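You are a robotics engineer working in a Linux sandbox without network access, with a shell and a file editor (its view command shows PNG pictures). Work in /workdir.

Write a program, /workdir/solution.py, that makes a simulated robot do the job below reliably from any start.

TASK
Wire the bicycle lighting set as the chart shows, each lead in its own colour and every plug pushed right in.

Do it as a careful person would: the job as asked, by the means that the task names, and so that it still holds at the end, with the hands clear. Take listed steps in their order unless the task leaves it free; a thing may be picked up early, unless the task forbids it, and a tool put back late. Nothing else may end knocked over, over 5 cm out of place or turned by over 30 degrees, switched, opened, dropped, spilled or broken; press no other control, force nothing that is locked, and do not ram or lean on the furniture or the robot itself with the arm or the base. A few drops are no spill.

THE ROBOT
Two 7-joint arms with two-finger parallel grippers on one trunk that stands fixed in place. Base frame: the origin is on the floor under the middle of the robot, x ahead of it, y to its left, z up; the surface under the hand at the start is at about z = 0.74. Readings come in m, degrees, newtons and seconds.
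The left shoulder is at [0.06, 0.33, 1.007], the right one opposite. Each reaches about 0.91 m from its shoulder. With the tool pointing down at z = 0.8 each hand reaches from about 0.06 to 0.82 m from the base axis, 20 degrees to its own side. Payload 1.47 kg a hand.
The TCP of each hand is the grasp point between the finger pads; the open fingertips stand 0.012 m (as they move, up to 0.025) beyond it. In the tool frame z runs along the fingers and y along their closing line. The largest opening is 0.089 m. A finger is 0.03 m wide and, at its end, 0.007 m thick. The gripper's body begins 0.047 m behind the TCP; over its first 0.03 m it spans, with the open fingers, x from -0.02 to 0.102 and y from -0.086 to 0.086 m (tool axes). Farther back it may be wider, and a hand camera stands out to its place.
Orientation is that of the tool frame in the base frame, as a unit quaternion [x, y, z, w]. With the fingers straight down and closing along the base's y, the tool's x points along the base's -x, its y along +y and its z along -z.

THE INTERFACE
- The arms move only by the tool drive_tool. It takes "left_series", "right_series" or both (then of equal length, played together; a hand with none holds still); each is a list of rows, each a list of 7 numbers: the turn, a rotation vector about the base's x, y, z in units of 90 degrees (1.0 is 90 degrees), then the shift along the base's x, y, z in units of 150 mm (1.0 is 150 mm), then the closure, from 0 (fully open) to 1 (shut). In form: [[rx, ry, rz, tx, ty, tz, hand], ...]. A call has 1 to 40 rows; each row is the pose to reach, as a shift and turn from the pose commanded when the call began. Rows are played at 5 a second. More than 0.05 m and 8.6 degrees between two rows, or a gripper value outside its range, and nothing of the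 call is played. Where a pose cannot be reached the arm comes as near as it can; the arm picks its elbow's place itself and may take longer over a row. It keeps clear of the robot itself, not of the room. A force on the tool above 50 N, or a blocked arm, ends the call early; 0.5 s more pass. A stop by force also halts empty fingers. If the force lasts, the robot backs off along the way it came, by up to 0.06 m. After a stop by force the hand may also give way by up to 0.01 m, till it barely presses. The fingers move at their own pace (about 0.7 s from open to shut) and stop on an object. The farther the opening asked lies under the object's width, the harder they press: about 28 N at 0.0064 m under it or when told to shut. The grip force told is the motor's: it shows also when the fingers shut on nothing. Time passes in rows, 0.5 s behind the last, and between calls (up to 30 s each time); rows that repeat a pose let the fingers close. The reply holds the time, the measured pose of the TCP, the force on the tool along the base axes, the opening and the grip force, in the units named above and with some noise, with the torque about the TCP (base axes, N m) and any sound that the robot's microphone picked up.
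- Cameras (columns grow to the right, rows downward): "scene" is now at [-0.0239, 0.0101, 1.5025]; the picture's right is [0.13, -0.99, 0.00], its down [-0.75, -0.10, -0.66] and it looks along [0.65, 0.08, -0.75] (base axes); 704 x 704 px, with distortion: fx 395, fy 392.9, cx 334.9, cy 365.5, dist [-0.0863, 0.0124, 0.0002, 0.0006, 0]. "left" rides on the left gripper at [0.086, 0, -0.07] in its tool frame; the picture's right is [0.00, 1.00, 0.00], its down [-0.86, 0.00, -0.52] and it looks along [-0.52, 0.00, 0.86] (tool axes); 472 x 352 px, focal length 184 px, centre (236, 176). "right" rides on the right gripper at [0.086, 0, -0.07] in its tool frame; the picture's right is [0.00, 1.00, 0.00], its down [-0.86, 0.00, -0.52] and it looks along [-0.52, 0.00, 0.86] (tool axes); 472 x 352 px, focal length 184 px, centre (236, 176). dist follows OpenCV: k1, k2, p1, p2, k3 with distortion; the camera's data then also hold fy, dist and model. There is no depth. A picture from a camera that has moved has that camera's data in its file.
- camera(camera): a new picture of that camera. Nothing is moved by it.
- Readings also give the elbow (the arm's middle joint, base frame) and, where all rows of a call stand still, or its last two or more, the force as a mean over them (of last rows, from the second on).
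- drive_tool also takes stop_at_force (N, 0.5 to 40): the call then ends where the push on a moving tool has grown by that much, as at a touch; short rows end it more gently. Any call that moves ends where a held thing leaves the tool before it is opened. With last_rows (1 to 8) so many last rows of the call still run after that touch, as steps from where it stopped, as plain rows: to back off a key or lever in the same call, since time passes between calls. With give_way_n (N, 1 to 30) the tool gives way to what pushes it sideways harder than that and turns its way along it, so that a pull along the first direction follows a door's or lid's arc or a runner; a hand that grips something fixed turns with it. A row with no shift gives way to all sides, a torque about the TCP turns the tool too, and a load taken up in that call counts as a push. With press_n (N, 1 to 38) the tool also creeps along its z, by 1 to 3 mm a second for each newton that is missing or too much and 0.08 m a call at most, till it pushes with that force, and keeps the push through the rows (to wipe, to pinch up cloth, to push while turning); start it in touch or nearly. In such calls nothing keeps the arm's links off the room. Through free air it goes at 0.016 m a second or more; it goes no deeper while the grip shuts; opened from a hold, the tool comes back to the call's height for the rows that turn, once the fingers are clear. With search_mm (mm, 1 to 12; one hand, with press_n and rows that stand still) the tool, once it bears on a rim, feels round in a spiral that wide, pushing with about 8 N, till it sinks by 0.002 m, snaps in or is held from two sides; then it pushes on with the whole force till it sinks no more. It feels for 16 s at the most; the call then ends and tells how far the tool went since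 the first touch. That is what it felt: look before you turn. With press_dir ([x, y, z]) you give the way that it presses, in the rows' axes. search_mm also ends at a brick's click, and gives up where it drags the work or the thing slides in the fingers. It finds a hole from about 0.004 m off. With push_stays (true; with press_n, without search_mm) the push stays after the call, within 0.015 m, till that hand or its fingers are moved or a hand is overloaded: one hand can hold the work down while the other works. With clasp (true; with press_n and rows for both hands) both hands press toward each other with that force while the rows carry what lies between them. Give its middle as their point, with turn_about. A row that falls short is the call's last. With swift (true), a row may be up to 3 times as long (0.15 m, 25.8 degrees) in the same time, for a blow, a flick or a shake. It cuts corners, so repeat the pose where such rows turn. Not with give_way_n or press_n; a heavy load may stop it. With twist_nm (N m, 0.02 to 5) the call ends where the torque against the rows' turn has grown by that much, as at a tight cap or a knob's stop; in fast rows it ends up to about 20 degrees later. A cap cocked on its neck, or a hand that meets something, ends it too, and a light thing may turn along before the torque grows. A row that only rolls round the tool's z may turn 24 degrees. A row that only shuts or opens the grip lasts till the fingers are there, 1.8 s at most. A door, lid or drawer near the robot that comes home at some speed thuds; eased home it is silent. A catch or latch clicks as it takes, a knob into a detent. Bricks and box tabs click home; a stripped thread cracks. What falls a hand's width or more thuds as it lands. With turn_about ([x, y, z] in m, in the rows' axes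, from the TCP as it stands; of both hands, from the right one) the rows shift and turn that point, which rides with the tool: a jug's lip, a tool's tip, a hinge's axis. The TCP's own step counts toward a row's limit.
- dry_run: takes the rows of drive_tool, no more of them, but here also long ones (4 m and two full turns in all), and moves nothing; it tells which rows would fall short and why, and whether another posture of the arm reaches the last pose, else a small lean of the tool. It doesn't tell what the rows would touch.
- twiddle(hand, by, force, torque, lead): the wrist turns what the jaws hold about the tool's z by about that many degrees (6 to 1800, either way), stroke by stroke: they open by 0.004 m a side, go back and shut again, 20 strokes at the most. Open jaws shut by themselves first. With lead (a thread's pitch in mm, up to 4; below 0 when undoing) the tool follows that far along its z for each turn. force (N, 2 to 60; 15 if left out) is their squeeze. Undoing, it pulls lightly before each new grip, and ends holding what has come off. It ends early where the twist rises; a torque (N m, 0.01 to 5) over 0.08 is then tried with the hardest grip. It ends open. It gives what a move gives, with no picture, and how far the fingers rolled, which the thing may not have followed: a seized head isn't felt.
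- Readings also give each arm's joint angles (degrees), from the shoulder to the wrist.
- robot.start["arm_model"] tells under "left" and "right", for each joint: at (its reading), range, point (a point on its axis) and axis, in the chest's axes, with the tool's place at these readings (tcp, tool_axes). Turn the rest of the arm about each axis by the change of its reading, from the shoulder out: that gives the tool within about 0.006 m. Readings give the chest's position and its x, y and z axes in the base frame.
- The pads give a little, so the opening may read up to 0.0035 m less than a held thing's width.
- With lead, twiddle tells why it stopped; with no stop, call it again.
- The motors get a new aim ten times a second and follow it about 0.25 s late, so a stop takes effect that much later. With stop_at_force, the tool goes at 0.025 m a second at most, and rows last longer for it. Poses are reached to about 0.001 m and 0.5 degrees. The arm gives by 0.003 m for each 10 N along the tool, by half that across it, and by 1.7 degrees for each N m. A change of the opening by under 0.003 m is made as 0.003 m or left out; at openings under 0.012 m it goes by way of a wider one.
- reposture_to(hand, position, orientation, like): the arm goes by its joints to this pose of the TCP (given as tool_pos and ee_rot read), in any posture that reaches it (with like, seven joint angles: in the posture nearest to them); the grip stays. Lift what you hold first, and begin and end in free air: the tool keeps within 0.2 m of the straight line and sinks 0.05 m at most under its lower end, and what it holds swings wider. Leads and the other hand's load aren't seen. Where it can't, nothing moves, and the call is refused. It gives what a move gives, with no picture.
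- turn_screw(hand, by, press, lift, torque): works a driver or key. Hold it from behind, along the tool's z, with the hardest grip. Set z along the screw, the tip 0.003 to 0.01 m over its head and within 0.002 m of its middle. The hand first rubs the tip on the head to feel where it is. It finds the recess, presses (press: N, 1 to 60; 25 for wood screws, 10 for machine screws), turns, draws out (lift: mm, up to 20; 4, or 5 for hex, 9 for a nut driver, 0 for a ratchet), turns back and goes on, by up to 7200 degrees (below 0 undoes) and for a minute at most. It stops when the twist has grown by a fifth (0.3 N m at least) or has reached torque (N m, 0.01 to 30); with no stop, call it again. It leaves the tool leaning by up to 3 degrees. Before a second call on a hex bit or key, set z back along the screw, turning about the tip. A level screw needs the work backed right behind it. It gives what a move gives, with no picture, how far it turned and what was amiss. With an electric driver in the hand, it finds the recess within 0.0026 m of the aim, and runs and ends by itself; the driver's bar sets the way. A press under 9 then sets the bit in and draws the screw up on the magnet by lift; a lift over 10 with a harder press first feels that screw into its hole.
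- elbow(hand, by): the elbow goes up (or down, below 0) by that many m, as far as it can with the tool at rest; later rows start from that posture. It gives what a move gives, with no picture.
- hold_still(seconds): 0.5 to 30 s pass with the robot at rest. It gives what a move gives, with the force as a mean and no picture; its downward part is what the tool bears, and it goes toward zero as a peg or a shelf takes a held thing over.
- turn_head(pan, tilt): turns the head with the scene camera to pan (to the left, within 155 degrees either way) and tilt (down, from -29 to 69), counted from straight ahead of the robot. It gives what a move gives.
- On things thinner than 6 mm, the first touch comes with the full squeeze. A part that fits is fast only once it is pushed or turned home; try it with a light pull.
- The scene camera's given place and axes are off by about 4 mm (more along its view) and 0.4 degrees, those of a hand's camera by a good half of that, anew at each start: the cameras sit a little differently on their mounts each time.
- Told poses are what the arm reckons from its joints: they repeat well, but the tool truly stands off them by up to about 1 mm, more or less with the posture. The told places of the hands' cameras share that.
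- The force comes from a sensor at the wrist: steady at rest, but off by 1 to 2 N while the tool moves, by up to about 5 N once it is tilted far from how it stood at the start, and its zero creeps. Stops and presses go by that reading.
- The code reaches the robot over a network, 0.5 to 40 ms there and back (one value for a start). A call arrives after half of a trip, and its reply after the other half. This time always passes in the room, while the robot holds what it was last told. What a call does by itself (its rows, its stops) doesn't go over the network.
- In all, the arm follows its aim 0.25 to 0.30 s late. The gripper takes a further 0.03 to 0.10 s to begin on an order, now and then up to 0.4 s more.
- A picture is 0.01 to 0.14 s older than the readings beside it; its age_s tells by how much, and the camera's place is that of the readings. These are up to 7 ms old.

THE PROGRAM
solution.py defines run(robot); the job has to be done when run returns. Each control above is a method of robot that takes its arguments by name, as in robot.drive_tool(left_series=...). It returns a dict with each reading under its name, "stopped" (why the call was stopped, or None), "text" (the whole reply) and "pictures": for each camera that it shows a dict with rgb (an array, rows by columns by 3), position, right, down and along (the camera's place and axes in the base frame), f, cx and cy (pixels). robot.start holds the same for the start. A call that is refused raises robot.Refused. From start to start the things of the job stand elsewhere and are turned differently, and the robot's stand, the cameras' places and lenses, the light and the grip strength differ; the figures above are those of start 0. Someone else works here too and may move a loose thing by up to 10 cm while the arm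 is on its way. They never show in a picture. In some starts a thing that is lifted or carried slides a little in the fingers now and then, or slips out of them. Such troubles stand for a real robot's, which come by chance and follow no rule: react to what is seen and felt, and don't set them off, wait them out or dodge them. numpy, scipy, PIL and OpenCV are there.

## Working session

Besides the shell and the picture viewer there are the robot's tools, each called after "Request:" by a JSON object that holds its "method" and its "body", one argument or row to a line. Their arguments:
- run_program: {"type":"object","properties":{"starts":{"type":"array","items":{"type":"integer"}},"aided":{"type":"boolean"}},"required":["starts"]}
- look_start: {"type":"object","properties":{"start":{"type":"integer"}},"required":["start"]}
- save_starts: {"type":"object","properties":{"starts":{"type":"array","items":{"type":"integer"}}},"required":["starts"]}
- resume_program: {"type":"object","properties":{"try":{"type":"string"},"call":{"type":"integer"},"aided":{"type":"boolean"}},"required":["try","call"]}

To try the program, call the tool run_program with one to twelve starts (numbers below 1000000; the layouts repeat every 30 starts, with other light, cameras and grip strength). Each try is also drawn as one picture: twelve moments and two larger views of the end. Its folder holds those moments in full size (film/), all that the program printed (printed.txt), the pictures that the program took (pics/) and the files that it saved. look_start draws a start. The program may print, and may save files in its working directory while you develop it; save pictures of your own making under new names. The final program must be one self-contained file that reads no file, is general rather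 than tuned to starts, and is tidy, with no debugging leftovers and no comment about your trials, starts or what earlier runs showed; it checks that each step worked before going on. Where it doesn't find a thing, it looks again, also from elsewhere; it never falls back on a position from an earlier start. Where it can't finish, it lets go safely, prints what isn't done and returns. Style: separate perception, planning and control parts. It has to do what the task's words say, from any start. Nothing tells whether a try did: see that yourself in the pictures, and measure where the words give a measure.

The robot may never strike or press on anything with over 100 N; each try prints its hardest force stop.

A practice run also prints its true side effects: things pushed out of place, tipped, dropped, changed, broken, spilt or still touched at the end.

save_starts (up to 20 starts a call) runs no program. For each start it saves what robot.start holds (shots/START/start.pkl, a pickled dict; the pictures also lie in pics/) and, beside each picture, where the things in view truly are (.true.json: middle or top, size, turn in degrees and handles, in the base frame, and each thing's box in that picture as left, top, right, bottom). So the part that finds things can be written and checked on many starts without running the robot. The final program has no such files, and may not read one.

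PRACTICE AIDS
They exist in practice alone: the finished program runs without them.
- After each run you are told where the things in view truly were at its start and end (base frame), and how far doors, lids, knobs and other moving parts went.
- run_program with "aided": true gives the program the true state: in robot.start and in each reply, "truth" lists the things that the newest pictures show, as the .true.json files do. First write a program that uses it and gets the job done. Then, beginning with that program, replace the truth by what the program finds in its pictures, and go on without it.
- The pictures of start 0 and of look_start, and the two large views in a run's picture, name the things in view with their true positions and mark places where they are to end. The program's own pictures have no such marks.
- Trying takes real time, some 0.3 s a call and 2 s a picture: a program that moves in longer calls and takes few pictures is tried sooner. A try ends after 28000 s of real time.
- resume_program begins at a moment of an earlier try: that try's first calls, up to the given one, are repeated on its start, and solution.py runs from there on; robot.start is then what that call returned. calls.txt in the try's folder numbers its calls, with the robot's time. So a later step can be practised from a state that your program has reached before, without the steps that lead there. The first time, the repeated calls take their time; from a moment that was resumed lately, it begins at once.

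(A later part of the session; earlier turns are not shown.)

Request:
{"method": "run_program", "body": {
  "starts": [0],
  "aided": true
}}

```text
start 0: the program ran to its end; ended at 22 s after 21 calls; force stops 0; side effects: none; picture: runs/003_start0/film.png
truly, at the start (base frame, m): red lead middle [0.422, 0.095, 0.744]; red plug middle [0.532, 0.159, 0.746], turned -74.0 degrees; red plug middle [0.551, 0.096, 0.746], turned -77.0 degrees; green lead middle [0.417, -0.306, 0.743]; green plug middle [0.529, -0.244, 0.746], turned -76.0 degrees; green plug middle [0.545, -0.308, 0.746], turned -76.0 degrees; white lead middle [0.371, 0.432, 0.743]; white plug middle [0.499, 0.432, 0.746], turned -105.0 degrees; white plug middle [0.482, 0.368, 0.746], turned -105.0 degrees; yellow lead middle [0.373, 0.048, 0.743]; yellow plug middle [0.498, 0.021, 0.747], turned -114.0 degrees; yellow plug middle [0.469, -0.037, 0.746], turned -115.0 degrees; blue lead middle [0.325, 0.304, 0.743]; blue plug middle [0.447, 0.266, 0.746], turned -122.0 degrees; blue plug middle [0.412, 0.21, 0.746], turned -122.0 degrees; orange lead middle [0.431, -0.051, 0.744]
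truly, at the end (base frame, m): red lead middle [0.422, 0.095, 0.744]; red plug middle [0.532, 0.159, 0.746], turned -74.0 degrees; red plug middle [0.551, 0.096, 0.746], turned -77.0 degrees; green lead middle [0.417, -0.306, 0.743]; green plug middle [0.529, -0.244, 0.746], turned -76.0 degrees; green plug middle [0.545, -0.308, 0.746], turned -76.0 degrees; white lead middle [0.371, 0.432, 0.743]; white plug middle [0.499, 0.432, 0.746], turned -105.0 degrees; white plug middle [0.482, 0.368, 0.746], turned -105.0 degrees; yellow lead middle [0.373, 0.048, 0.743]; yellow plug middle [0.498, 0.021, 0.747], turned -114.0 degrees; yellow plug middle [0.469, -0.037, 0.746], turned -115.0 degrees; blue lead middle [0.325, 0.304, 0.743]; blue plug middle [0.447, 0.266, 0.746], turned -122.0 degrees; blue plug middle [0.412, 0.21, 0.746], turned -122.0 degrees; orange lead middle [0.431, -0.051, 0.744]
', 'right_wrist_force', 'right_ft_torque', 'right_grip_width', 'right_grip_force', 'right_joint angles', 'right_elbow', "left joints allow a turn about the tool's z of", 'chest position', 'chest axes', 'head pan, tilt', 'truth', 'pictures'] []
t: 18.5
left_tool_pos: [0.5497, 0.2493, 0.9507]
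left_ee_rot: [0.002, 1.0, -0.001, -0.001]
left_wrist_force: [-0.5, -0.4, -0.3]
left_ft_torque: [0.06, -0.05, 0.0]
left_grip_width: 0.0883
left_grip_force: 0.1
left_joint angles: [116.7, -31.0, -95.2, 110.8, -33.1, 69.7, -146.8]
left_elbow: [0.1759, 0.4451, 1.2559]
right_tool_pos: [0.2999, -0.4499, 1.0499]
right_ee_rot: [0.0, 1.0, 0.001, 0.0]
right_wrist_force: [-0.2, 0.0, -0.2]
right_ft_torque: [-0.01, -0.04, 0.0]
right_grip_width: 0.0887
right_grip_force: 0.1
right_joint angles: [42.8, -64.0, -38.7, 135.4, -34.7, 100.4, -163.7]
right_elbow: [-0.098, -0.5212, 1.1719]
left joints allow a turn about the tool's z of: [40.0, -340.0]
chest position: [-0.0001, -0.0, 1.007]
chest axes: [[1.0, 0.0, 0.0], [0.0, 1.0, 0.0], [0.0, 0.0, 1.0]]
head pan, tilt: [7.4, 49.0]
real 1.9437813758850098 ['stopped', 'text', 't', 'left_tool_pos', 'left_ee_rot', 'left_wrist_force', 'left_ft_torque', 'left_grip_width', 'left_grip_force', 'left_joint angles', 'left_elbow', 'right_tool_pos', 'right_ee_rot', 'right_wrist_force', 'right_ft_torque', 'right_grip_width', 'right_grip_force', 'right_joint angles', 'right_elbow', "right joints allow a turn about the tool's z of", 'chest position', 'chest axes', 'head pan, tilt', 'truth', 'pictures'] []
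t: 21.6
left_tool_pos: [0.5507, 0.2499, 0.9501]
left_ee_rot: [0.001, 1.0, 0.0, 0.0]
left_wrist_force: [-0.3, 0.0, -0.1]
left_ft_torque: [0.0, -0.04, -0.01]
left_grip_width: 0.0883
left_grip_force: 0.0
left_joint angles: [116.8, -31.0, -95.4, 110.7, -33.2, 69.7, -146.7]
left_elbow: [0.1768, 0.445, 1.2549]
right_tool_pos: [0.56, -0.1995, 0.8199]
right_ee_rot: [0.0, 1.0, 0.0, 0.001]
right_wrist_force: [0.1, 0.0, -0.4]
right_ft_torque: [-0.01, 0.01, 0.01]
right_grip_width: 0.0887
right_grip_force: 0.0
right_joint angles: [141.8, -35.2, -121.8, 114.7, -38.6, 51.9, -139.1]
right_elbow: [0.238, -0.4133, 1.2301]
right joints allow a turn about the tool's z of: [330.0, -50.0]
chest position: [-0.0001, -0.0, 1.007]
chest axes: [[1.0, 0.0001, 0.0], [-0.0001, 1.0, 0.0], [0.0, 0.0, 1.0]]
head pan, tilt: [7.4, 49.0]
cam 0.3481001853942871 ['stopped', 'text', 'taken', 'truth', 'pictures'] taken
cam 0.8588361740112305 ['stopped', 'text', 'taken', 'truth', 'pictures'] taken
```

```bash
cd /workdir && ls -R runs/003_start0 | head -70; head -c 3500 runs/003_start0/printed.txt; grep -E "^real|^cam" runs/003_start0/printed.txt | cut -c1-30; cat runs/003_start0/calls.txt | cut -c1-200
```

```text
runs/003_start0:
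calls.txt
film
film.png
pics
printed.txt
shots.pkl
solution.py

runs/003_start0/film:
00_0s.png
01_0s.png
02_5s.png
03_5s.png
04_11s.png
05_11s.png
06_17s.png
07_17s.png
08_22s.png
09_22s.png
10_22s.png
11_22s.png

runs/003_start0/pics:
000_left.json
000_left.png
000_right.json
000_right.png
000_scene.json
000_scene.png
003_scene.json
003_scene.png
005_left.json
005_left.png
007_left.json
007_left.png
010_left.json
010_left.png
012_left.json
012_left.png
014_left.json
014_left.png
016_left.json
016_left.png
019_left.json
019_left.png
022_right.json
022_right.png
023_scene.json
023_scene.png
/workdir/runs/003_start0 ['.link', 'solution.py', 'printed.txt', 'pics'] True
[{'name': 'red lead', 'centre': [0.422, 0.095, 0.744], 'corners': [[0.511, 0.153, 0.746], [0.348, 0.113, 0.746], [0.369, 0.041, 0.742], [0.529, 0.091, 0.746]], 'top_z': 0.747}, {'name': 'red plug', 'centre': [0.532, 0.159, 0.746], 'size': [0.013, 0.013, 0.05], 'yaw': -74.0, 'tilt': 90, 'foot_top_z': [0.74, 0.753]}, {'name': 'red plug', 'centre': [0.551, 0.096, 0.746], 'size': [0.013, 0.013, 0.05], 'yaw': -77.0, 'tilt': 90, 'foot_top_z': [0.74, 0.753]}, {'name': 'green lead', 'centre': [0.417, -0.306, 0.743], 'corners': [[0.507, -0.25, 0.746], [0.341, -0.291, 0.742], [0.367, -0.36, 0.742], [0.523, -0.314, 0.746]], 'top_z': 0.747}, {'name': 'green plug', 'centre': [0.529, -0.244, 0.746], 'size': [0.013, 0.013, 0.05], 'yaw': -76.0, 'tilt': 90, 'foot_top_z': [0.74, 0.753]}, {'name': 'green plug', 'centre': [0.545, -0.308, 0.746], 'size': [0.013, 0.013, 0.05], 'yaw': -76.0, 'tilt': 90, 'foot_top_z': [0.74, 0.753]}, {'name': 'white lead', 'centre': [0.371, 0.432, 0.743], 'corners': [[0.313, 0.482, 0.742], [0.299, 0.414, 0.742], [0.46, 0.374, 0.746], [0.477, 0.438, 0.746]], 'top_z': 0.747}, {'name': 'white plug', 'centre':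 [0.499, 0.432, 0.746], 'size': [0.013, 0.013, 0.05], 'yaw': -105.0, 'tilt': 90, 'foot_top_z': [0.74, 0.753]}, {'name': 'white plug', 'centre': [0.482, 0.368, 0.746], 'size': [0.013, 0.013, 0.05], 'yaw': -105.0, 'tilt': 90, 'foot_top_z': [0.74, 0.753]}, {'name': 'yellow lead', 'centre': [0.373, 0.048, 0.743], 'corners': [[0.326, 0.113, 0.742], [0.296, 0.056, 0.742], [0.448, -0.028, 0.747], [0.477, 0.031, 0.747]], 'top_z': 0.747}, {'name': 'yellow plug', 'centre': [0.498, 0.021, 0.747], 'size': [0.013, 0.013, 0.05], 'yaw': -114.0, 'tilt': 89, 'foot_top_z': [0.74, 0.754]}, {'name': 'yellow plug', 'centre': [0.469, -0.037, 0.746], 'size': [0.013, 0.013, 0.05], 'yaw': -115.0, 'tilt': 90, 'foot_top_z': [0.74, 0.753]}, {'name': 'blue lead', 'centre': [0.325, 0.304, 0.743], 'corners': [[0.294, 0.368, 0.742], [0.247, 0.317, 0.741], [0.393, 0.222, 0.746], [0.428, 0.278, 0.746]], 'top_z': 0.747}, {'name': 'blue plug', 'centre': [0.447, 0.266, 0.746], 'size': [0.013, 0.013, 0.05], 'yaw': -122.0, 'tilt': 90, 'foot_top_z': [0.74, 0.753]}, {'name': 'blue plug', 'centre': [0.412, 0.21, 0.746], 'size': [0.013, 0.013, 0.05], 'yaw': -122.0, 'tilt': 90, 'foot_top_z': [0.74, 0.753]}, {'name': 'orange lead', 'centre': [0.431, -0.051, 0.744], 'corners': [[0.386, 0.011, 0.746], [0.355, -0.053, 0.743], [0.51, -0.122, 0.746], [0.537, -0.062, 0.746]], 'top_z': 0.747}]
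real 1.360271692276001 ['stopped', 'text', 't', 'left_tool_pos', 'left_ee_rot', 'left_wrist_force', 'left_ft_torque', 'left_grip_width', 'left_grip_force', 'left_joint angles', 'left_elbow', 'right_tool_pos', 'right_ee_rot', 'right_wrist_force', 'right_ft_torque', 'right_grip_width', 'right_grip_force', 'right_joint angles', 'right_elbow', "right joints allow a turn about the tool's z of", 'chest position', 'chest axes', 'head pan, tilt', 'truth', 'pictures'] []
t: 2.6
left_tool_pos: [0.4003, 0.2326, 1.0739]
left_ee_rot: [0.0, 1.0, 0.0, 0.0]
left_wrist_force: [0.0, -0.2, 0.1]
left_ft_torque: [0.03, 0.01, 0.0]
left_grip_width: 0.0887
left_grip_force: 0.0
left_joint angles: [36.1, -25.4, -15.8, 122.8, -6.8, 81.8, -157.3]
left_elbow: [0.0041, 0.389, 1.2929]
right_tool_pos: [0.3, -0.45, 1.0499]
right_ee_rot: [0.0, 1.0, 0.002, 0.0]
right_wrist_force: [-0.1, 0.1, -0.2]
right_ft_torque: [-0.02, -0.02, 0.0]
right_grip_real 1.360271692276001 ['stopp
real 1.2452363967895508 ['stop
cam 0.9023070335388184 ['stopp
real 1.537114143371582 ['stopp
cam 0.361008882522583 ['stoppe
real 0.7509138584136963 ['stop
cam 0.3872668743133545 ['stopp
real 0.9006767272949219 ['stop
cam 0.6220080852508545 ['stopp
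real 0.6599442958831787 ['stop
cam 0.29727649688720703 ['stop
real 0.8224654197692871 ['stop
cam 0.2999897003173828 ['stopp
real 1.014847755432129 ['stopp
cam 0.4101240634918213 ['stopp
real 1.119222640991211 ['stopp
cam 0.6115050315856934 ['stopp
real 1.1128637790679932 ['stop
real 1.9437813758850098 ['stop
cam 0.3481001853942871 ['stopp
cam 0.8588361740112305 ['stopp
1 2.6 s drive_tool
2 4.9 s drive_tool
3 4.9 s camera
4 7.5 s drive_tool
5 7.5 s camera
6 8.8 s drive_tool
7 8.9 s camera
8 10.6 s drive_tool
9 10.6 s camera
10 11.7 s drive_tool
11 11.7 s camera
12 13.1 s drive_tool
13 13.1 s camera
14 14.8 s drive_tool
15 14.8 s camera
16 16.7 s drive_tool
17 16.7 s camera
18 18.5 s drive_tool
19 21.6 s drive_tool
20 21.6 s camera
21 21.6 s camera
```

```bash
cd /workdir && cat > tile.py <<'E'
import sys, cv2, numpy as np
def tile(files,out,cols=2,scale=1.5,crop=None):
    ims=[]
    for f in files:
        im=cv2.imread(f) if isinstance(f,str) else f
        if crop: im=im[crop[1]:crop[3],crop[0]:crop[2]]
        im=cv2.resize(im,None,fx=scale,fy=scale,interpolation=cv2.INTER_CUBIC)
        if isinstance(f,str): cv2.putText(im,f.split('/')[-1],(5,15),0,0.5,(0,255,255),1)
        ims.append(im)
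    h=max(i.shape[0] for i in ims); w=max(i.shape[1] for i in ims)
    ims=[cv2.copyMakeBorder(i,0,h-i.shape[0],0,w-i.shape[1],0) for i in ims]
    while len(ims)%cols: ims.append(ims[0]*0)
    cv2.imwrite(out,np.vstack([np.hstack(ims[i:i+cols]) for i in range(0,len(ims),cols)]))
if __name__=='__main__':
    tile(sys.argv[4:],sys.argv[1],int(sys.argv[2]),float(sys.argv[3]))
E
P=runs/003_start0/pics; python3 tile.py v/a.png 2 1.6 $P/005_left.png $P/007_left.png $P/010_left.png $P/012_left.png; python3 tile.py v/b.png 2 1.6 $P/014_left.png $P/016_left.png $P/019_left.png $P/022_right.png
```

```text
(no output)
```

View /workdir/v/a.png

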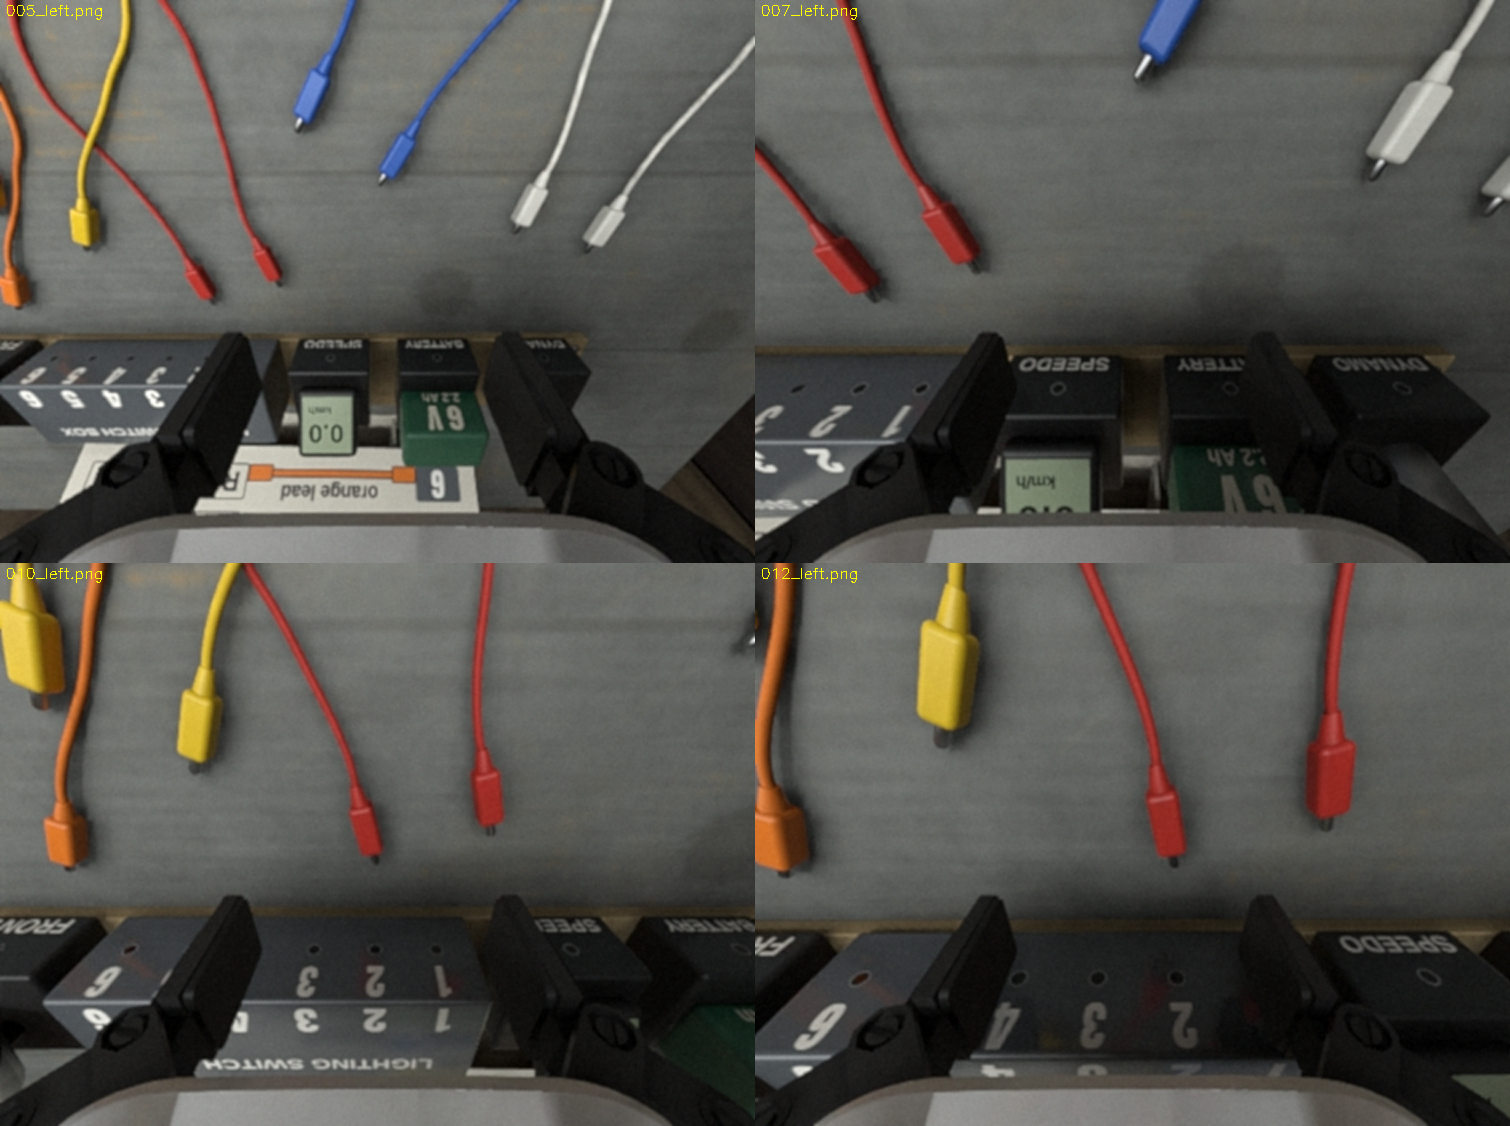

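View /workdir/v/b.png

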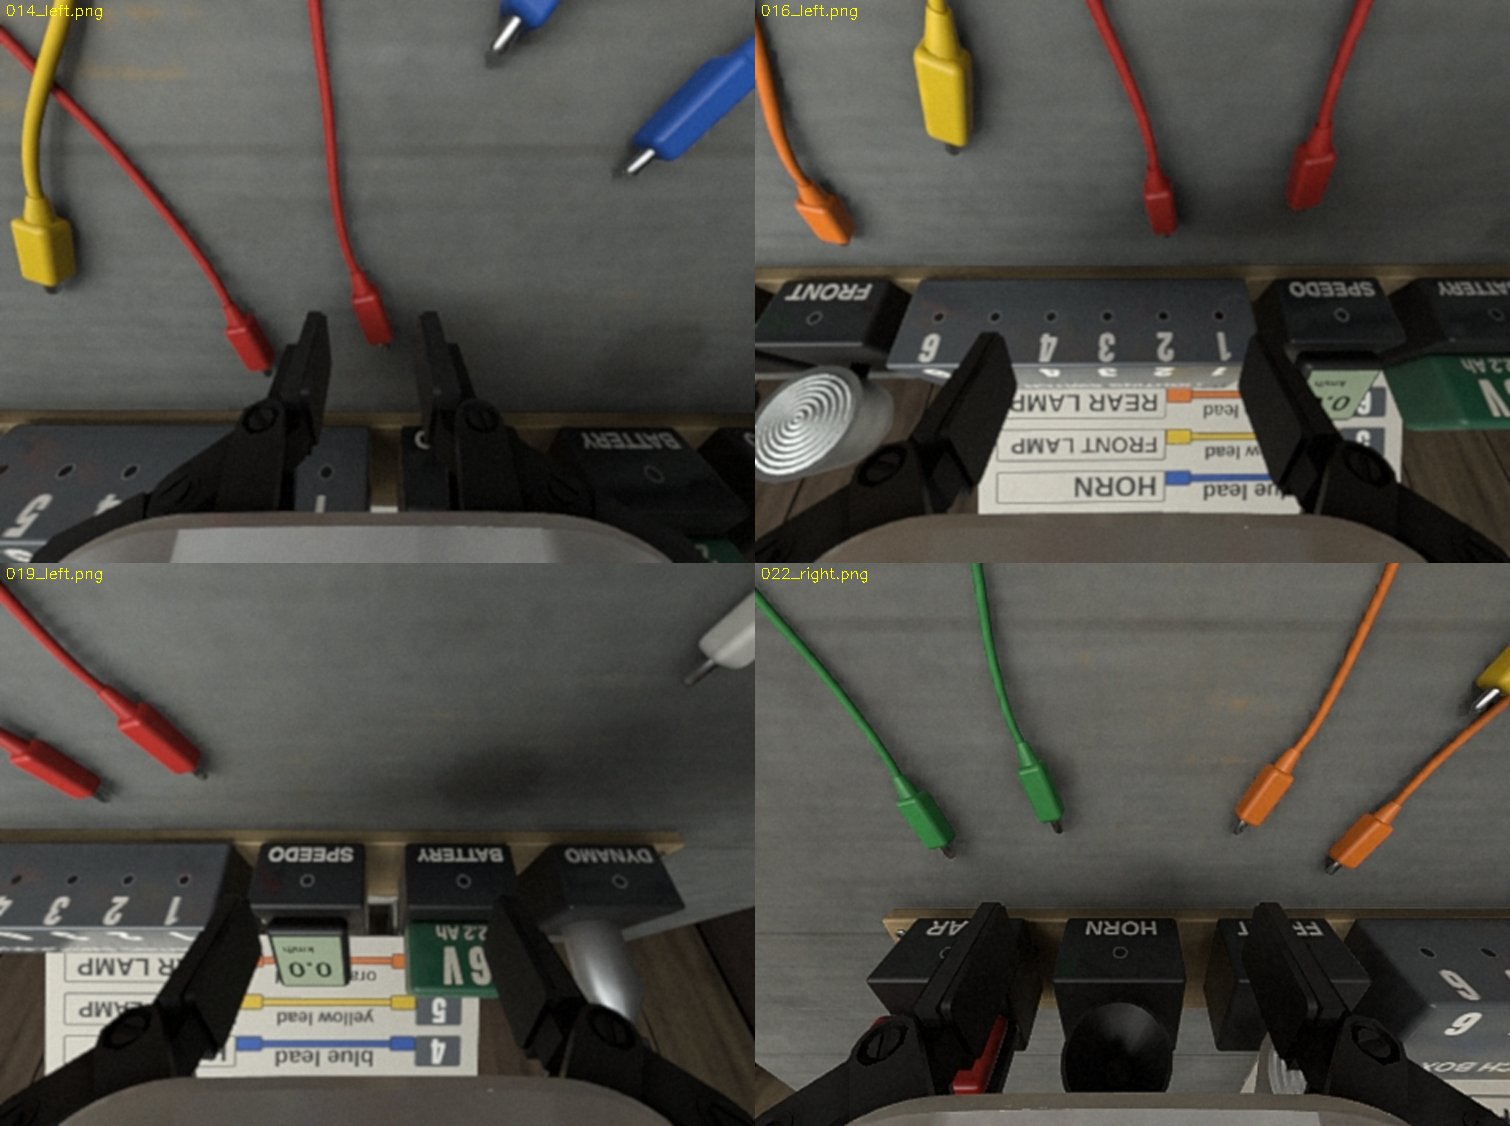

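```bash
cd /workdir && cat > geo1.py <<'E'
import pickle, numpy as np, cv2
S=pickle.load(open('runs/003_start0/shots.pkl','rb'))
P=[list(s['pictures'].values())[0] for s in S]
def ray(p,u,v): 
    d=p['along']+p['right']*(u-p['cx'])/p['f']+p['down']*(v-p['cy'])/p['f']; return d/np.linalg.norm(d)
def tri(obs):
    A=np.zeros((3,3));b=np.zeros(3)
    for i,u,v in obs:
        d=ray(P[i],u,v);M=np.eye(3)-np.outer(d,d);A+=M;b+=M@P[i]['position']
    return np.linalg.solve(A,b)
s=1.6
print('speedo',tri([(2,(1058-755)/s,388/s),(3,571/s,(949-563)/s),(4,(1428-755)/s,(977-563)/s),(6,(1341-755)/s,315/s),(7,307/s,(881-563)/s)]))
print('s2',tri([(2,(860-755)/s,388/s),(3,375/s,(949-563)/s),(4,(1176-755)/s,(977-563)/s),(6,(1163-755)/s,316/s),(7,128/s,(880-563)/s)]))
print('s6',tri([(3,130/s,(949-563)/s),(4,(860-755)/s,(977-563)/s),(6,(939-755)/s,316/s)]))
print('dyn',tri([(2,(1402-755)/s,389/s),(7,619/s,(881-563)/s)]))
def proj(p,X):
    d=X-p['position'];z=d@p['along']
    return p['cx']+p['f']*(d@p['right'])/z,p['cy']+p['f']*(d@p['down'])/z
import sys
x=float(sys.argv[1]) if len(sys.argv)>1 else 0.63
out=[]
for i in (1,2,3,4,6,7,8):
    y,z=np.meshgrid(np.arange(0.42,-0.34,-0.0005),np.arange(0.82,0.735,-0.0005))
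    u,v=proj(P[i],np.stack([y*0+x,y,z],-1))
    im=cv2.remap(P[i]['rgb'],u.astype('f4'),v.astype('f4'),cv2.INTER_CUBIC)
    out.append((255*(im/255.)**0.6).astype('u1'))
cv2.imwrite('v/a.png',np.vstack(out)[...,::-1])
E
python3 geo1.py
```

```text
speedo [0.60883638 0.20906283 0.77954771]
s2 [0.6087399  0.09987796 0.77956696]
s6 [ 0.61175852 -0.03939892  0.77727196]
dyn [0.61239247 0.4025289  0.77738945]
```

```bash
cd /workdir && sed -i 's/np.arange(0.42,-0.34,-0.0005)/np.arange(0.47,-0.40,-0.0005)/; s/np.arange(0.82,0.735/np.arange(0.83,0.735/' geo1.py && python3 geo1.py 0.609
```

```text
speedo [0.60883638 0.20906283 0.77954771]
s2 [0.6087399  0.09987796 0.77956696]
s6 [ 0.61175852 -0.03939892  0.77727196]
dyn [0.61239247 0.4025289  0.77738945]
```

View /workdir/v/a.png

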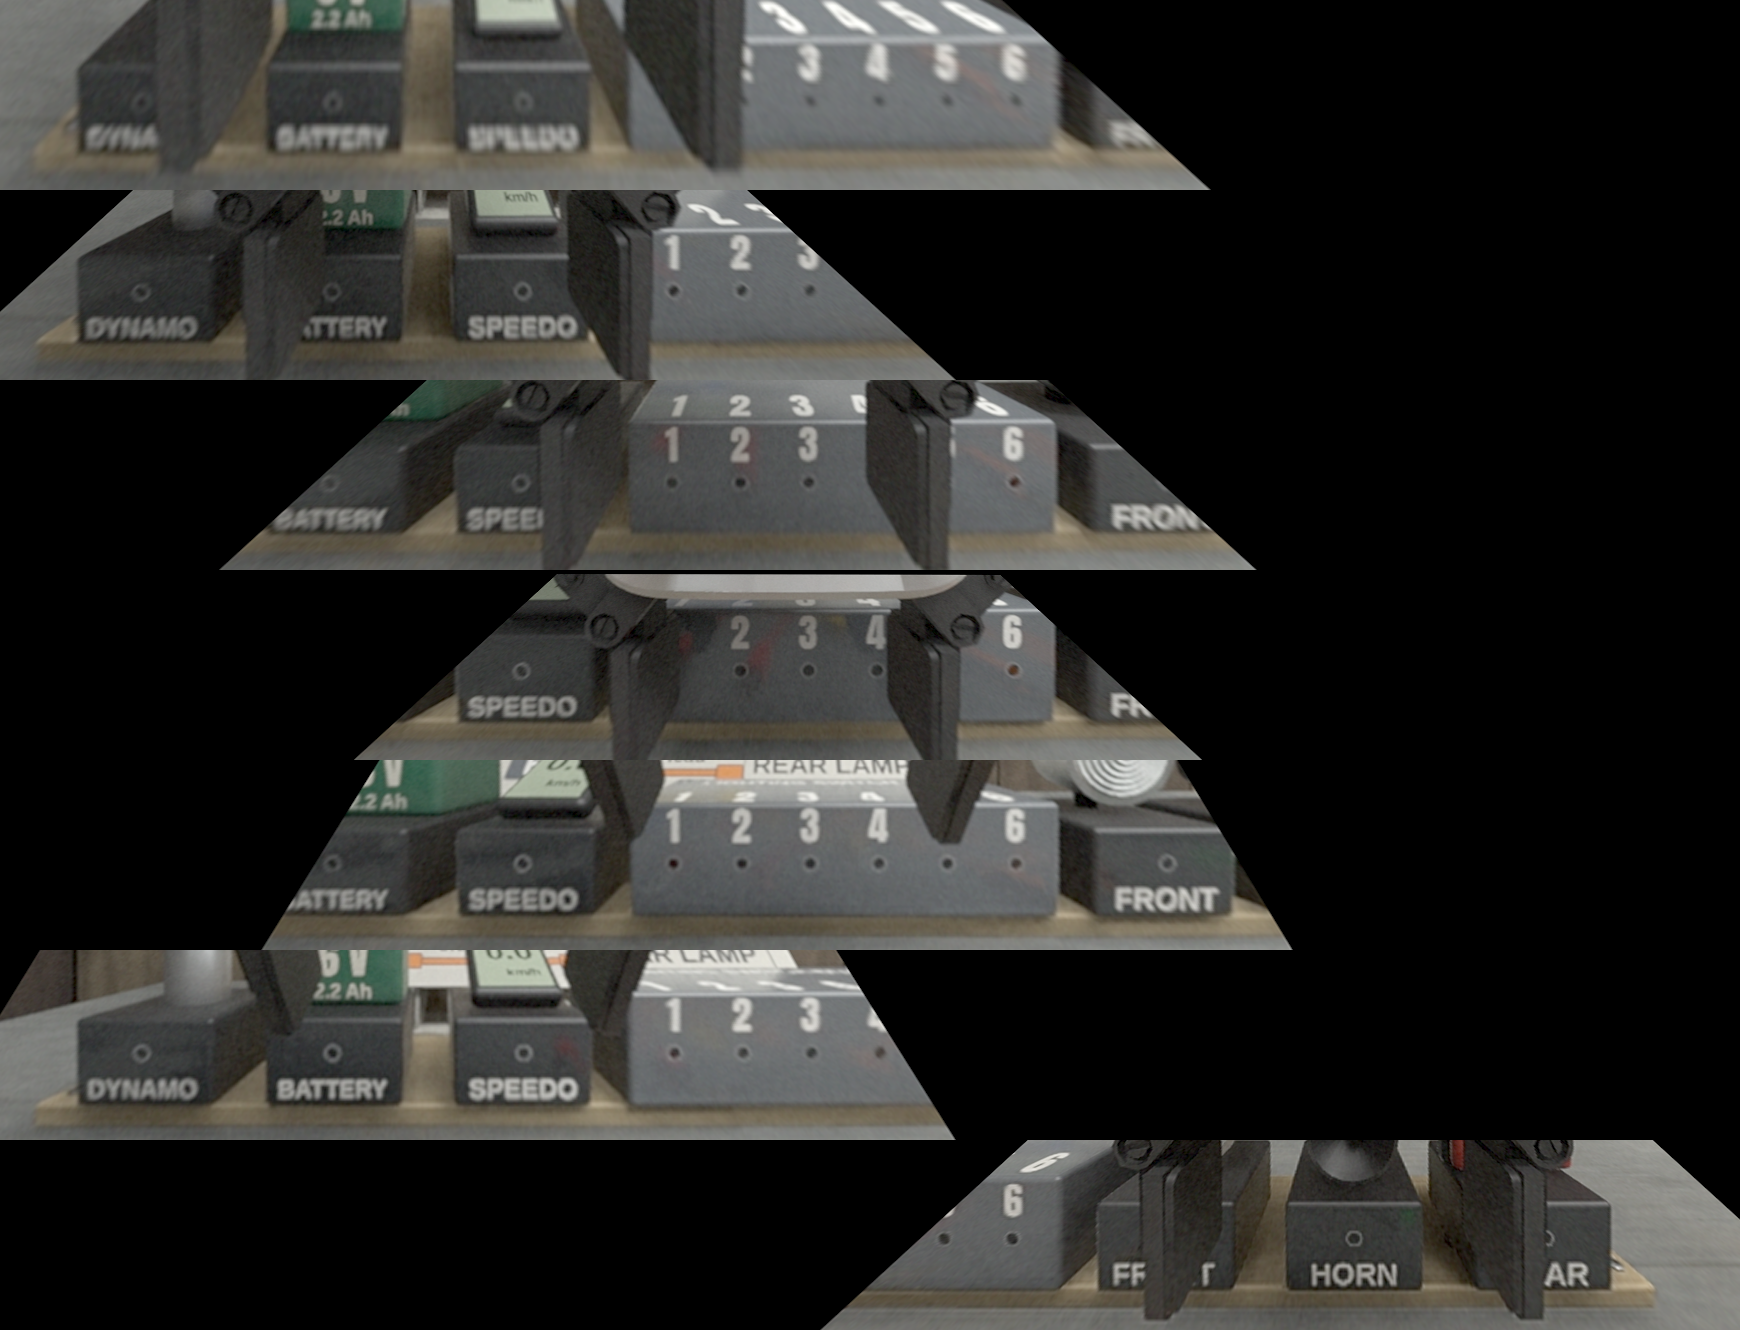

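```bash
cd /workdir && cat > stats.py <<'E'
import json,pickle,numpy as np
for s in range(30):
    T=json.load(open(f'shots/{s}/pics/000_scene.true.json'))['things']
    d=pickle.load(open(f'shots/{s}/start.pkl','rb'))
    pl=[t for t in T if 'plug' in t['name']]
    c=np.array([t['centre'] for t in pl]); yaw=np.array([t['yaw'] for t in pl]); tilt=[t['tilt'] for t in pl]
    sc=d['pictures']['scene']
    print(s,'x',c[:,0].min(),c[:,0].max(),'y',c[:,1].min(),c[:,1].max(),'z',c[:,2].min(),c[:,2].max(),'yaw',yaw.min()+90,yaw.max()+90,'tilt',min(tilt),max(tilt),'| head',d['head pan, tilt'],sc['position'],sc['f'],d['pictures']['left']['f'],d['pictures']['right']['f'],np.round(d['left_tool_pos'],2),d['chest position'][2], pl[0]['size'])
E
python3 stats.py; python3 -c "
import PIL; from PIL import features, ImageFont; print(PIL.__version__, features.check('freetype2')); f=ImageFont.load_default(20); print(f, f.getname())"
```

```text
0 x 0.412 0.551 y -0.308 0.432 z 0.746 0.747 yaw -32.0 16.0 tilt 89 90 | head [7.4, 49.0] [-0.0239  0.0101  1.5025] 395.0 184.4 184.4 [0.4  0.23 1.07] 1.007 [0.013, 0.013, 0.05]
1 x 0.458 0.618 y -0.357 0.399 z 0.746 0.746 yaw -22.0 6.0 tilt 90 90 | head [6.3, 53.8] [-0.0284  0.0081  1.4962] 365.1 184.4 184.4 [0.41 0.21 1.05] 1.0071 [0.013, 0.013, 0.05]
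2 x 0.446 0.534 y -0.368 0.42 z 0.746 0.746 yaw -17.0 32.0 tilt 90 90 | head [7.1, 55.2] [-0.03    0.009   1.4943] 380.9 184.4 184.4 [0.4  0.23 1.08] 1.0072 [0.013, 0.013, 0.05]
3 x 0.466 0.572 y -0.483 0.372 z 0.746 0.746 yaw -25.0 15.0 tilt 90 90 | head [-3.9, 55.4] [-0.0298 -0.0049  1.4941] 421.8 184.4 184.4 [0.37 0.13 1.11] 1.0069 [0.013, 0.013, 0.05]
4 x 0.519 0.665 y -0.32 0.42 z 0.746 0.746 yaw -33.0 24.0 tilt 90 90 | head [2.8, 54.1] [-0.0283  0.0037  1.4957] 340.3 184.4 184.4 [0.4  0.24 1.06] 1.007 [0.013, 0.013, 0.05]
5 x 0.47 0.605 y -0.5 0.258 z 0.746 0.747 yaw -35.0 21.0 tilt 90 90 | head [-9.7, 55.0] [-0.0302 -0.0122  1.4947] 341.1 184.4 184.4 [0.38 0.1  1.1 ] 1.007 [0.013, 0.013, 0.05]
6 x 0.434 0.555 y -0.462 0.313 z 0.746 0.746 yaw -7.0 36.0 tilt 90 90 | head [-6.9, 55.7] [-0.0306 -0.0086  1.4937] 390.0 184.4 184.4 [0.38 0.08 1.12] 1.0069 [0.013, 0.013, 0.05]
7 x 0.493 0.62 y -0.241 0.442 z 0.746 0.746 yaw -10.0 15.0 tilt 90 90 | head [8.6, 50.7] [-0.0257  0.0116  1.5003] 388.0 184.4 184.4 [0.4  0.22 1.07] 1.007 [0.013, 0.013, 0.05]
8 x 0.565 0.666 y -0.384 0.421 z 0.746 0.747 yaw -18.0 16.0 tilt 89 90 | head [-1.4, 47.9] [-0.0223 -0.002   1.5041] 389.8 184.4 184.4 [0.4  0.24 1.05] 1.0068 [0.013, 0.013, 0.05]
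9 x 0.513 0.615 y -0.42 0.339 z 0.746 0.746 yaw -29.0 26.0 tilt 90 90 | head [-4.8, 53.4] [-0.0278 -0.0063  1.4966] 335.5 184.4 184.4 [0.38 0.11 1.07] 1.007 [0.013, 0.013, 0.05]
10 x 0.477 0.556 y -0.476 0.322 z 0.746 0.747 yaw -16.0 35.0 tilt 89 90 | head [-11.0, 55.6] [-0.0301 -0.0139  1.4924] 412.0 184.4 184.4 [0.43 0.18 1.02] 1.007 [0.013, 0.013, 0.05]
11 x 0.464 0.616 y -0.408 0.34 z 0.746 0.747 yaw -19.0 30.0 tilt 89 90 | head [-8.4, 52.8] [-0.0277 -0.011   1.4975] 365.6 184.4 184.4 [0.38 0.1  1.1 ] 1.0072 [0.013, 0.013, 0.05]
12 x 0.514 0.645 y -0.404 0.431 z 0.746 0.746 yaw -30.0 24.0 tilt 90 90 | head [1.3, 52.2] [-0.0264  0.0017  1.4982] 411.0 184.4 184.4 [0.42 0.2  1.06] 1.0069 [0.013, 0.013, 0.05]
13 x 0.463 0.588 y -0.256 0.416 z 0.746 0.747 yaw -17.0 34.0 tilt 89 90 | head [7.8, 50.5] [-0.0254  0.0105  1.5005] 415.8 184.4 184.4 [0.41 0.22 1.05] 1.0072 [0.013, 0.013, 0.05]
14 x 0.546 0.671 y -0.296 0.418 z 0.746 0.746 yaw -21.0 3.0 tilt 90 90 | head [0.3, 43.3] [-1.8400e-02  4.0000e-04  1.5107e+00] 347.5 184.4 184.4 [0.42 0.19 1.03] 1.0071 [0.013, 0.013, 0.05]
15 x 0.492 0.639 y -0.459 0.299 z 0.746 0.746 yaw -27.0 13.0 tilt 90 90 | head [-7.4, 41.1] [-0.0176 -0.011   1.514 ] 328.4 184.4 184.4 [0.45 0.09 1.02] 1.0069 [0.013, 0.013, 0.05]
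16 x 0.532 0.658 y -0.364 0.394 z 0.746 0.746 yaw -2.0 28.0 tilt 90 90 | head [1.0, 51.7] [-2.5800e-02  1.3000e-03  1.4989e+00] 327.1 184.4 184.4 [0.33 0.2  1.12] 1.0069 [0.013, 0.013, 0.05]
17 x 0.474 0.62 y -0.258 0.413 z 0.746 0.746 yaw -3.0 20.0 tilt 90 90 | head [8.7, 58.9] [-0.0343  0.0104  1.4898] 392.7 184.4 184.4 [0.39 0.24 1.1 ] 1.0068 [0.013, 0.013, 0.05]
18 x 0.458 0.556 y -0.396 0.427 z 0.746 0.747 yaw -26.0 27.0 tilt 89 90 | head [6.5, 48.7] [-0.0235  0.009   1.5029] 385.7 184.4 184.4 [0.41 0.22 1.05] 1.0069 [0.013, 0.013, 0.05]
19 x 0.43 0.572 y -0.242 0.446 z 0.746 0.747 yaw 0.0 29.0 tilt 89 90 | head [4.0, 54.2] [-0.0285  0.0052  1.4957] 334.6 184.4 184.4 [0.45 0.3  1.04] 1.007 [0.013, 0.013, 0.05]
20 x 0.523 0.663 y -0.358 0.408 z 0.746 0.747 yaw -27.0 6.0 tilt 89 90 | head [8.7, 48.5] [-0.0237  0.012   1.5032] 421.3 184.4 184.4 [0.38 0.26 1.08] 1.007 [0.013, 0.013, 0.05]
21 x 0.497 0.618 y -0.24 0.473 z 0.746 0.746 yaw -13.0 10.0 tilt 90 90 | head [10.5, 49.1] [-0.0247  0.0144  1.5024] 392.4 184.4 184.4 [0.39 0.26 1.06] 1.007 [0.013, 0.013, 0.05]
22 x 0.491 0.575 y -0.532 0.299 z 0.746 0.747 yaw -21.0 11.0 tilt 89 90 | head [-7.0, 53.3] [-0.0279 -0.0091  1.4968] 382.6 184.4 184.4 [0.46 0.06 1.05] 1.0071 [0.013, 0.013, 0.05]
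23 x 0.518 0.636 y -0.428 0.346 z 0.746 0.746 yaw -29.0 21.0 tilt 90 90 | head [-1.1, 52.2] [-0.0263 -0.0015  1.4982] 379.7 184.4 184.4 [0.37 0.13 1.1 ] 1.0068 [0.013, 0.013, 0.05]
24 x 0.466 0.621 y -0.438 0.232 z 0.746 0.747 yaw -9.0 3.0 tilt 89 90 | head [-15.9, 54.9] [-0.0319 -0.02    1.4947] 355.4 184.4 184.4 [0.44 0.15 1.06] 1.007 [0.013, 0.013, 0.05]
25 x 0.467 0.618 y -0.442 0.245 z 0.746 0.746 yaw -7.0 27.0 tilt 90 90 | head [-12.5, 56.8] [-0.0328 -0.0153  1.4924] 353.8 184.4 184.4 [0.44 0.14 1.01] 1.0069 [0.013, 0.013, 0.05]
26 x 0.555 0.668 y -0.364 0.282 z 0.746 0.746 yaw -13.0 10.0 tilt 90 90 | head [-0.8, 50.7] [-2.4800e-02 -1.1000e-03  1.5003e+00] 330.8 184.4 184.4 [0.43 0.17 1.02] 1.007 [0.013, 0.013, 0.05]
27 x 0.562 0.673 y -0.401 0.415 z 0.746 0.746 yaw -38.0 14.0 tilt 90 90 | head [6.5, 51.6] [-0.0261  0.0086  1.4991] 342.5 184.4 184.4 [0.41 0.21 1.1 ] 1.0071 [0.013, 0.013, 0.05]
28 x 0.481 0.589 y -0.461 0.306 z 0.746 0.746 yaw -32.0 37.0 tilt 90 90 | head [-9.0, 53.9] [-0.0289 -0.0115  1.496 ] 367.5 184.4 184.4 [0.44 0.16 1.05] 1.0071 [0.013, 0.013, 0.05]
29 x 0.457 0.595 y -0.244 0.419 z 0.746 0.747 yaw -5.0 37.0 tilt 90 90 | head [2.9, 61.5] [-0.0366  0.0033  1.4867] 369.1 184.4 184.4 [0.39 0.26 1.12] 1.0069 [0.013, 0.013, 0.05]
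12.3.0 True
<PIL.ImageFont.FreeTypeFont object at 0x7fde4e791d30> ('Aileron', 'Regular')
```

```bash
cd /workdir && cat > geo2.py <<'E'
import pickle, numpy as np, cv2
S=pickle.load(open('runs/003_start0/shots.pkl','rb'))
P=[list(s['pictures'].values())[0] for s in S]
def proj(p,X):
    d=X-p['position'];z=d@p['along']
    return p['cx']+p['f']*(d@p['right'])/z,p['cy']+p['f']*(d@p['down'])/z
out=[]
for i,c,yaw in [(4,(0.532,0.159),16),(4,(0.551,0.096),13),(4,(0.498,0.021),-24),(2,(0.482,0.368),-15),(2,(0.447,0.266),-32),(5,(0.447,0.266),-32),(8,(0.529,-0.244),14)]:
  row=[]
  for z in (0.7465,0.753):
    a,b=np.meshgrid(np.arange(-0.045,0.04,0.000125),np.arange(0.012,-0.012,-0.000125))
    t=np.radians(yaw)
    u,v=proj(P[i],np.stack([c[0]+a*np.cos(t)-b*np.sin(t),c[1]+a*np.sin(t)+b*np.cos(t),a*0+z],-1))
    im=cv2.remap(P[i]['rgb'],u.astype('f4'),v.astype('f4'),cv2.INTER_CUBIC)
    for k in range(-40,41,5):
        x=int((k+45)*8); cv2.line(im,(x,0),(x,12 if k%10 else 24),(255,255,0),1)
    cv2.line(im,(360,0),(360,192),(0,255,255),1);cv2.line(im,(0,96),(20,96),(0,255,255),1)
    row.append(im)
  out.append(np.hstack(row))
cv2.imwrite('v/a.png',np.vstack(out)[...,::-1])
E
python3 geo2.py
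```

```text
(no output)
```

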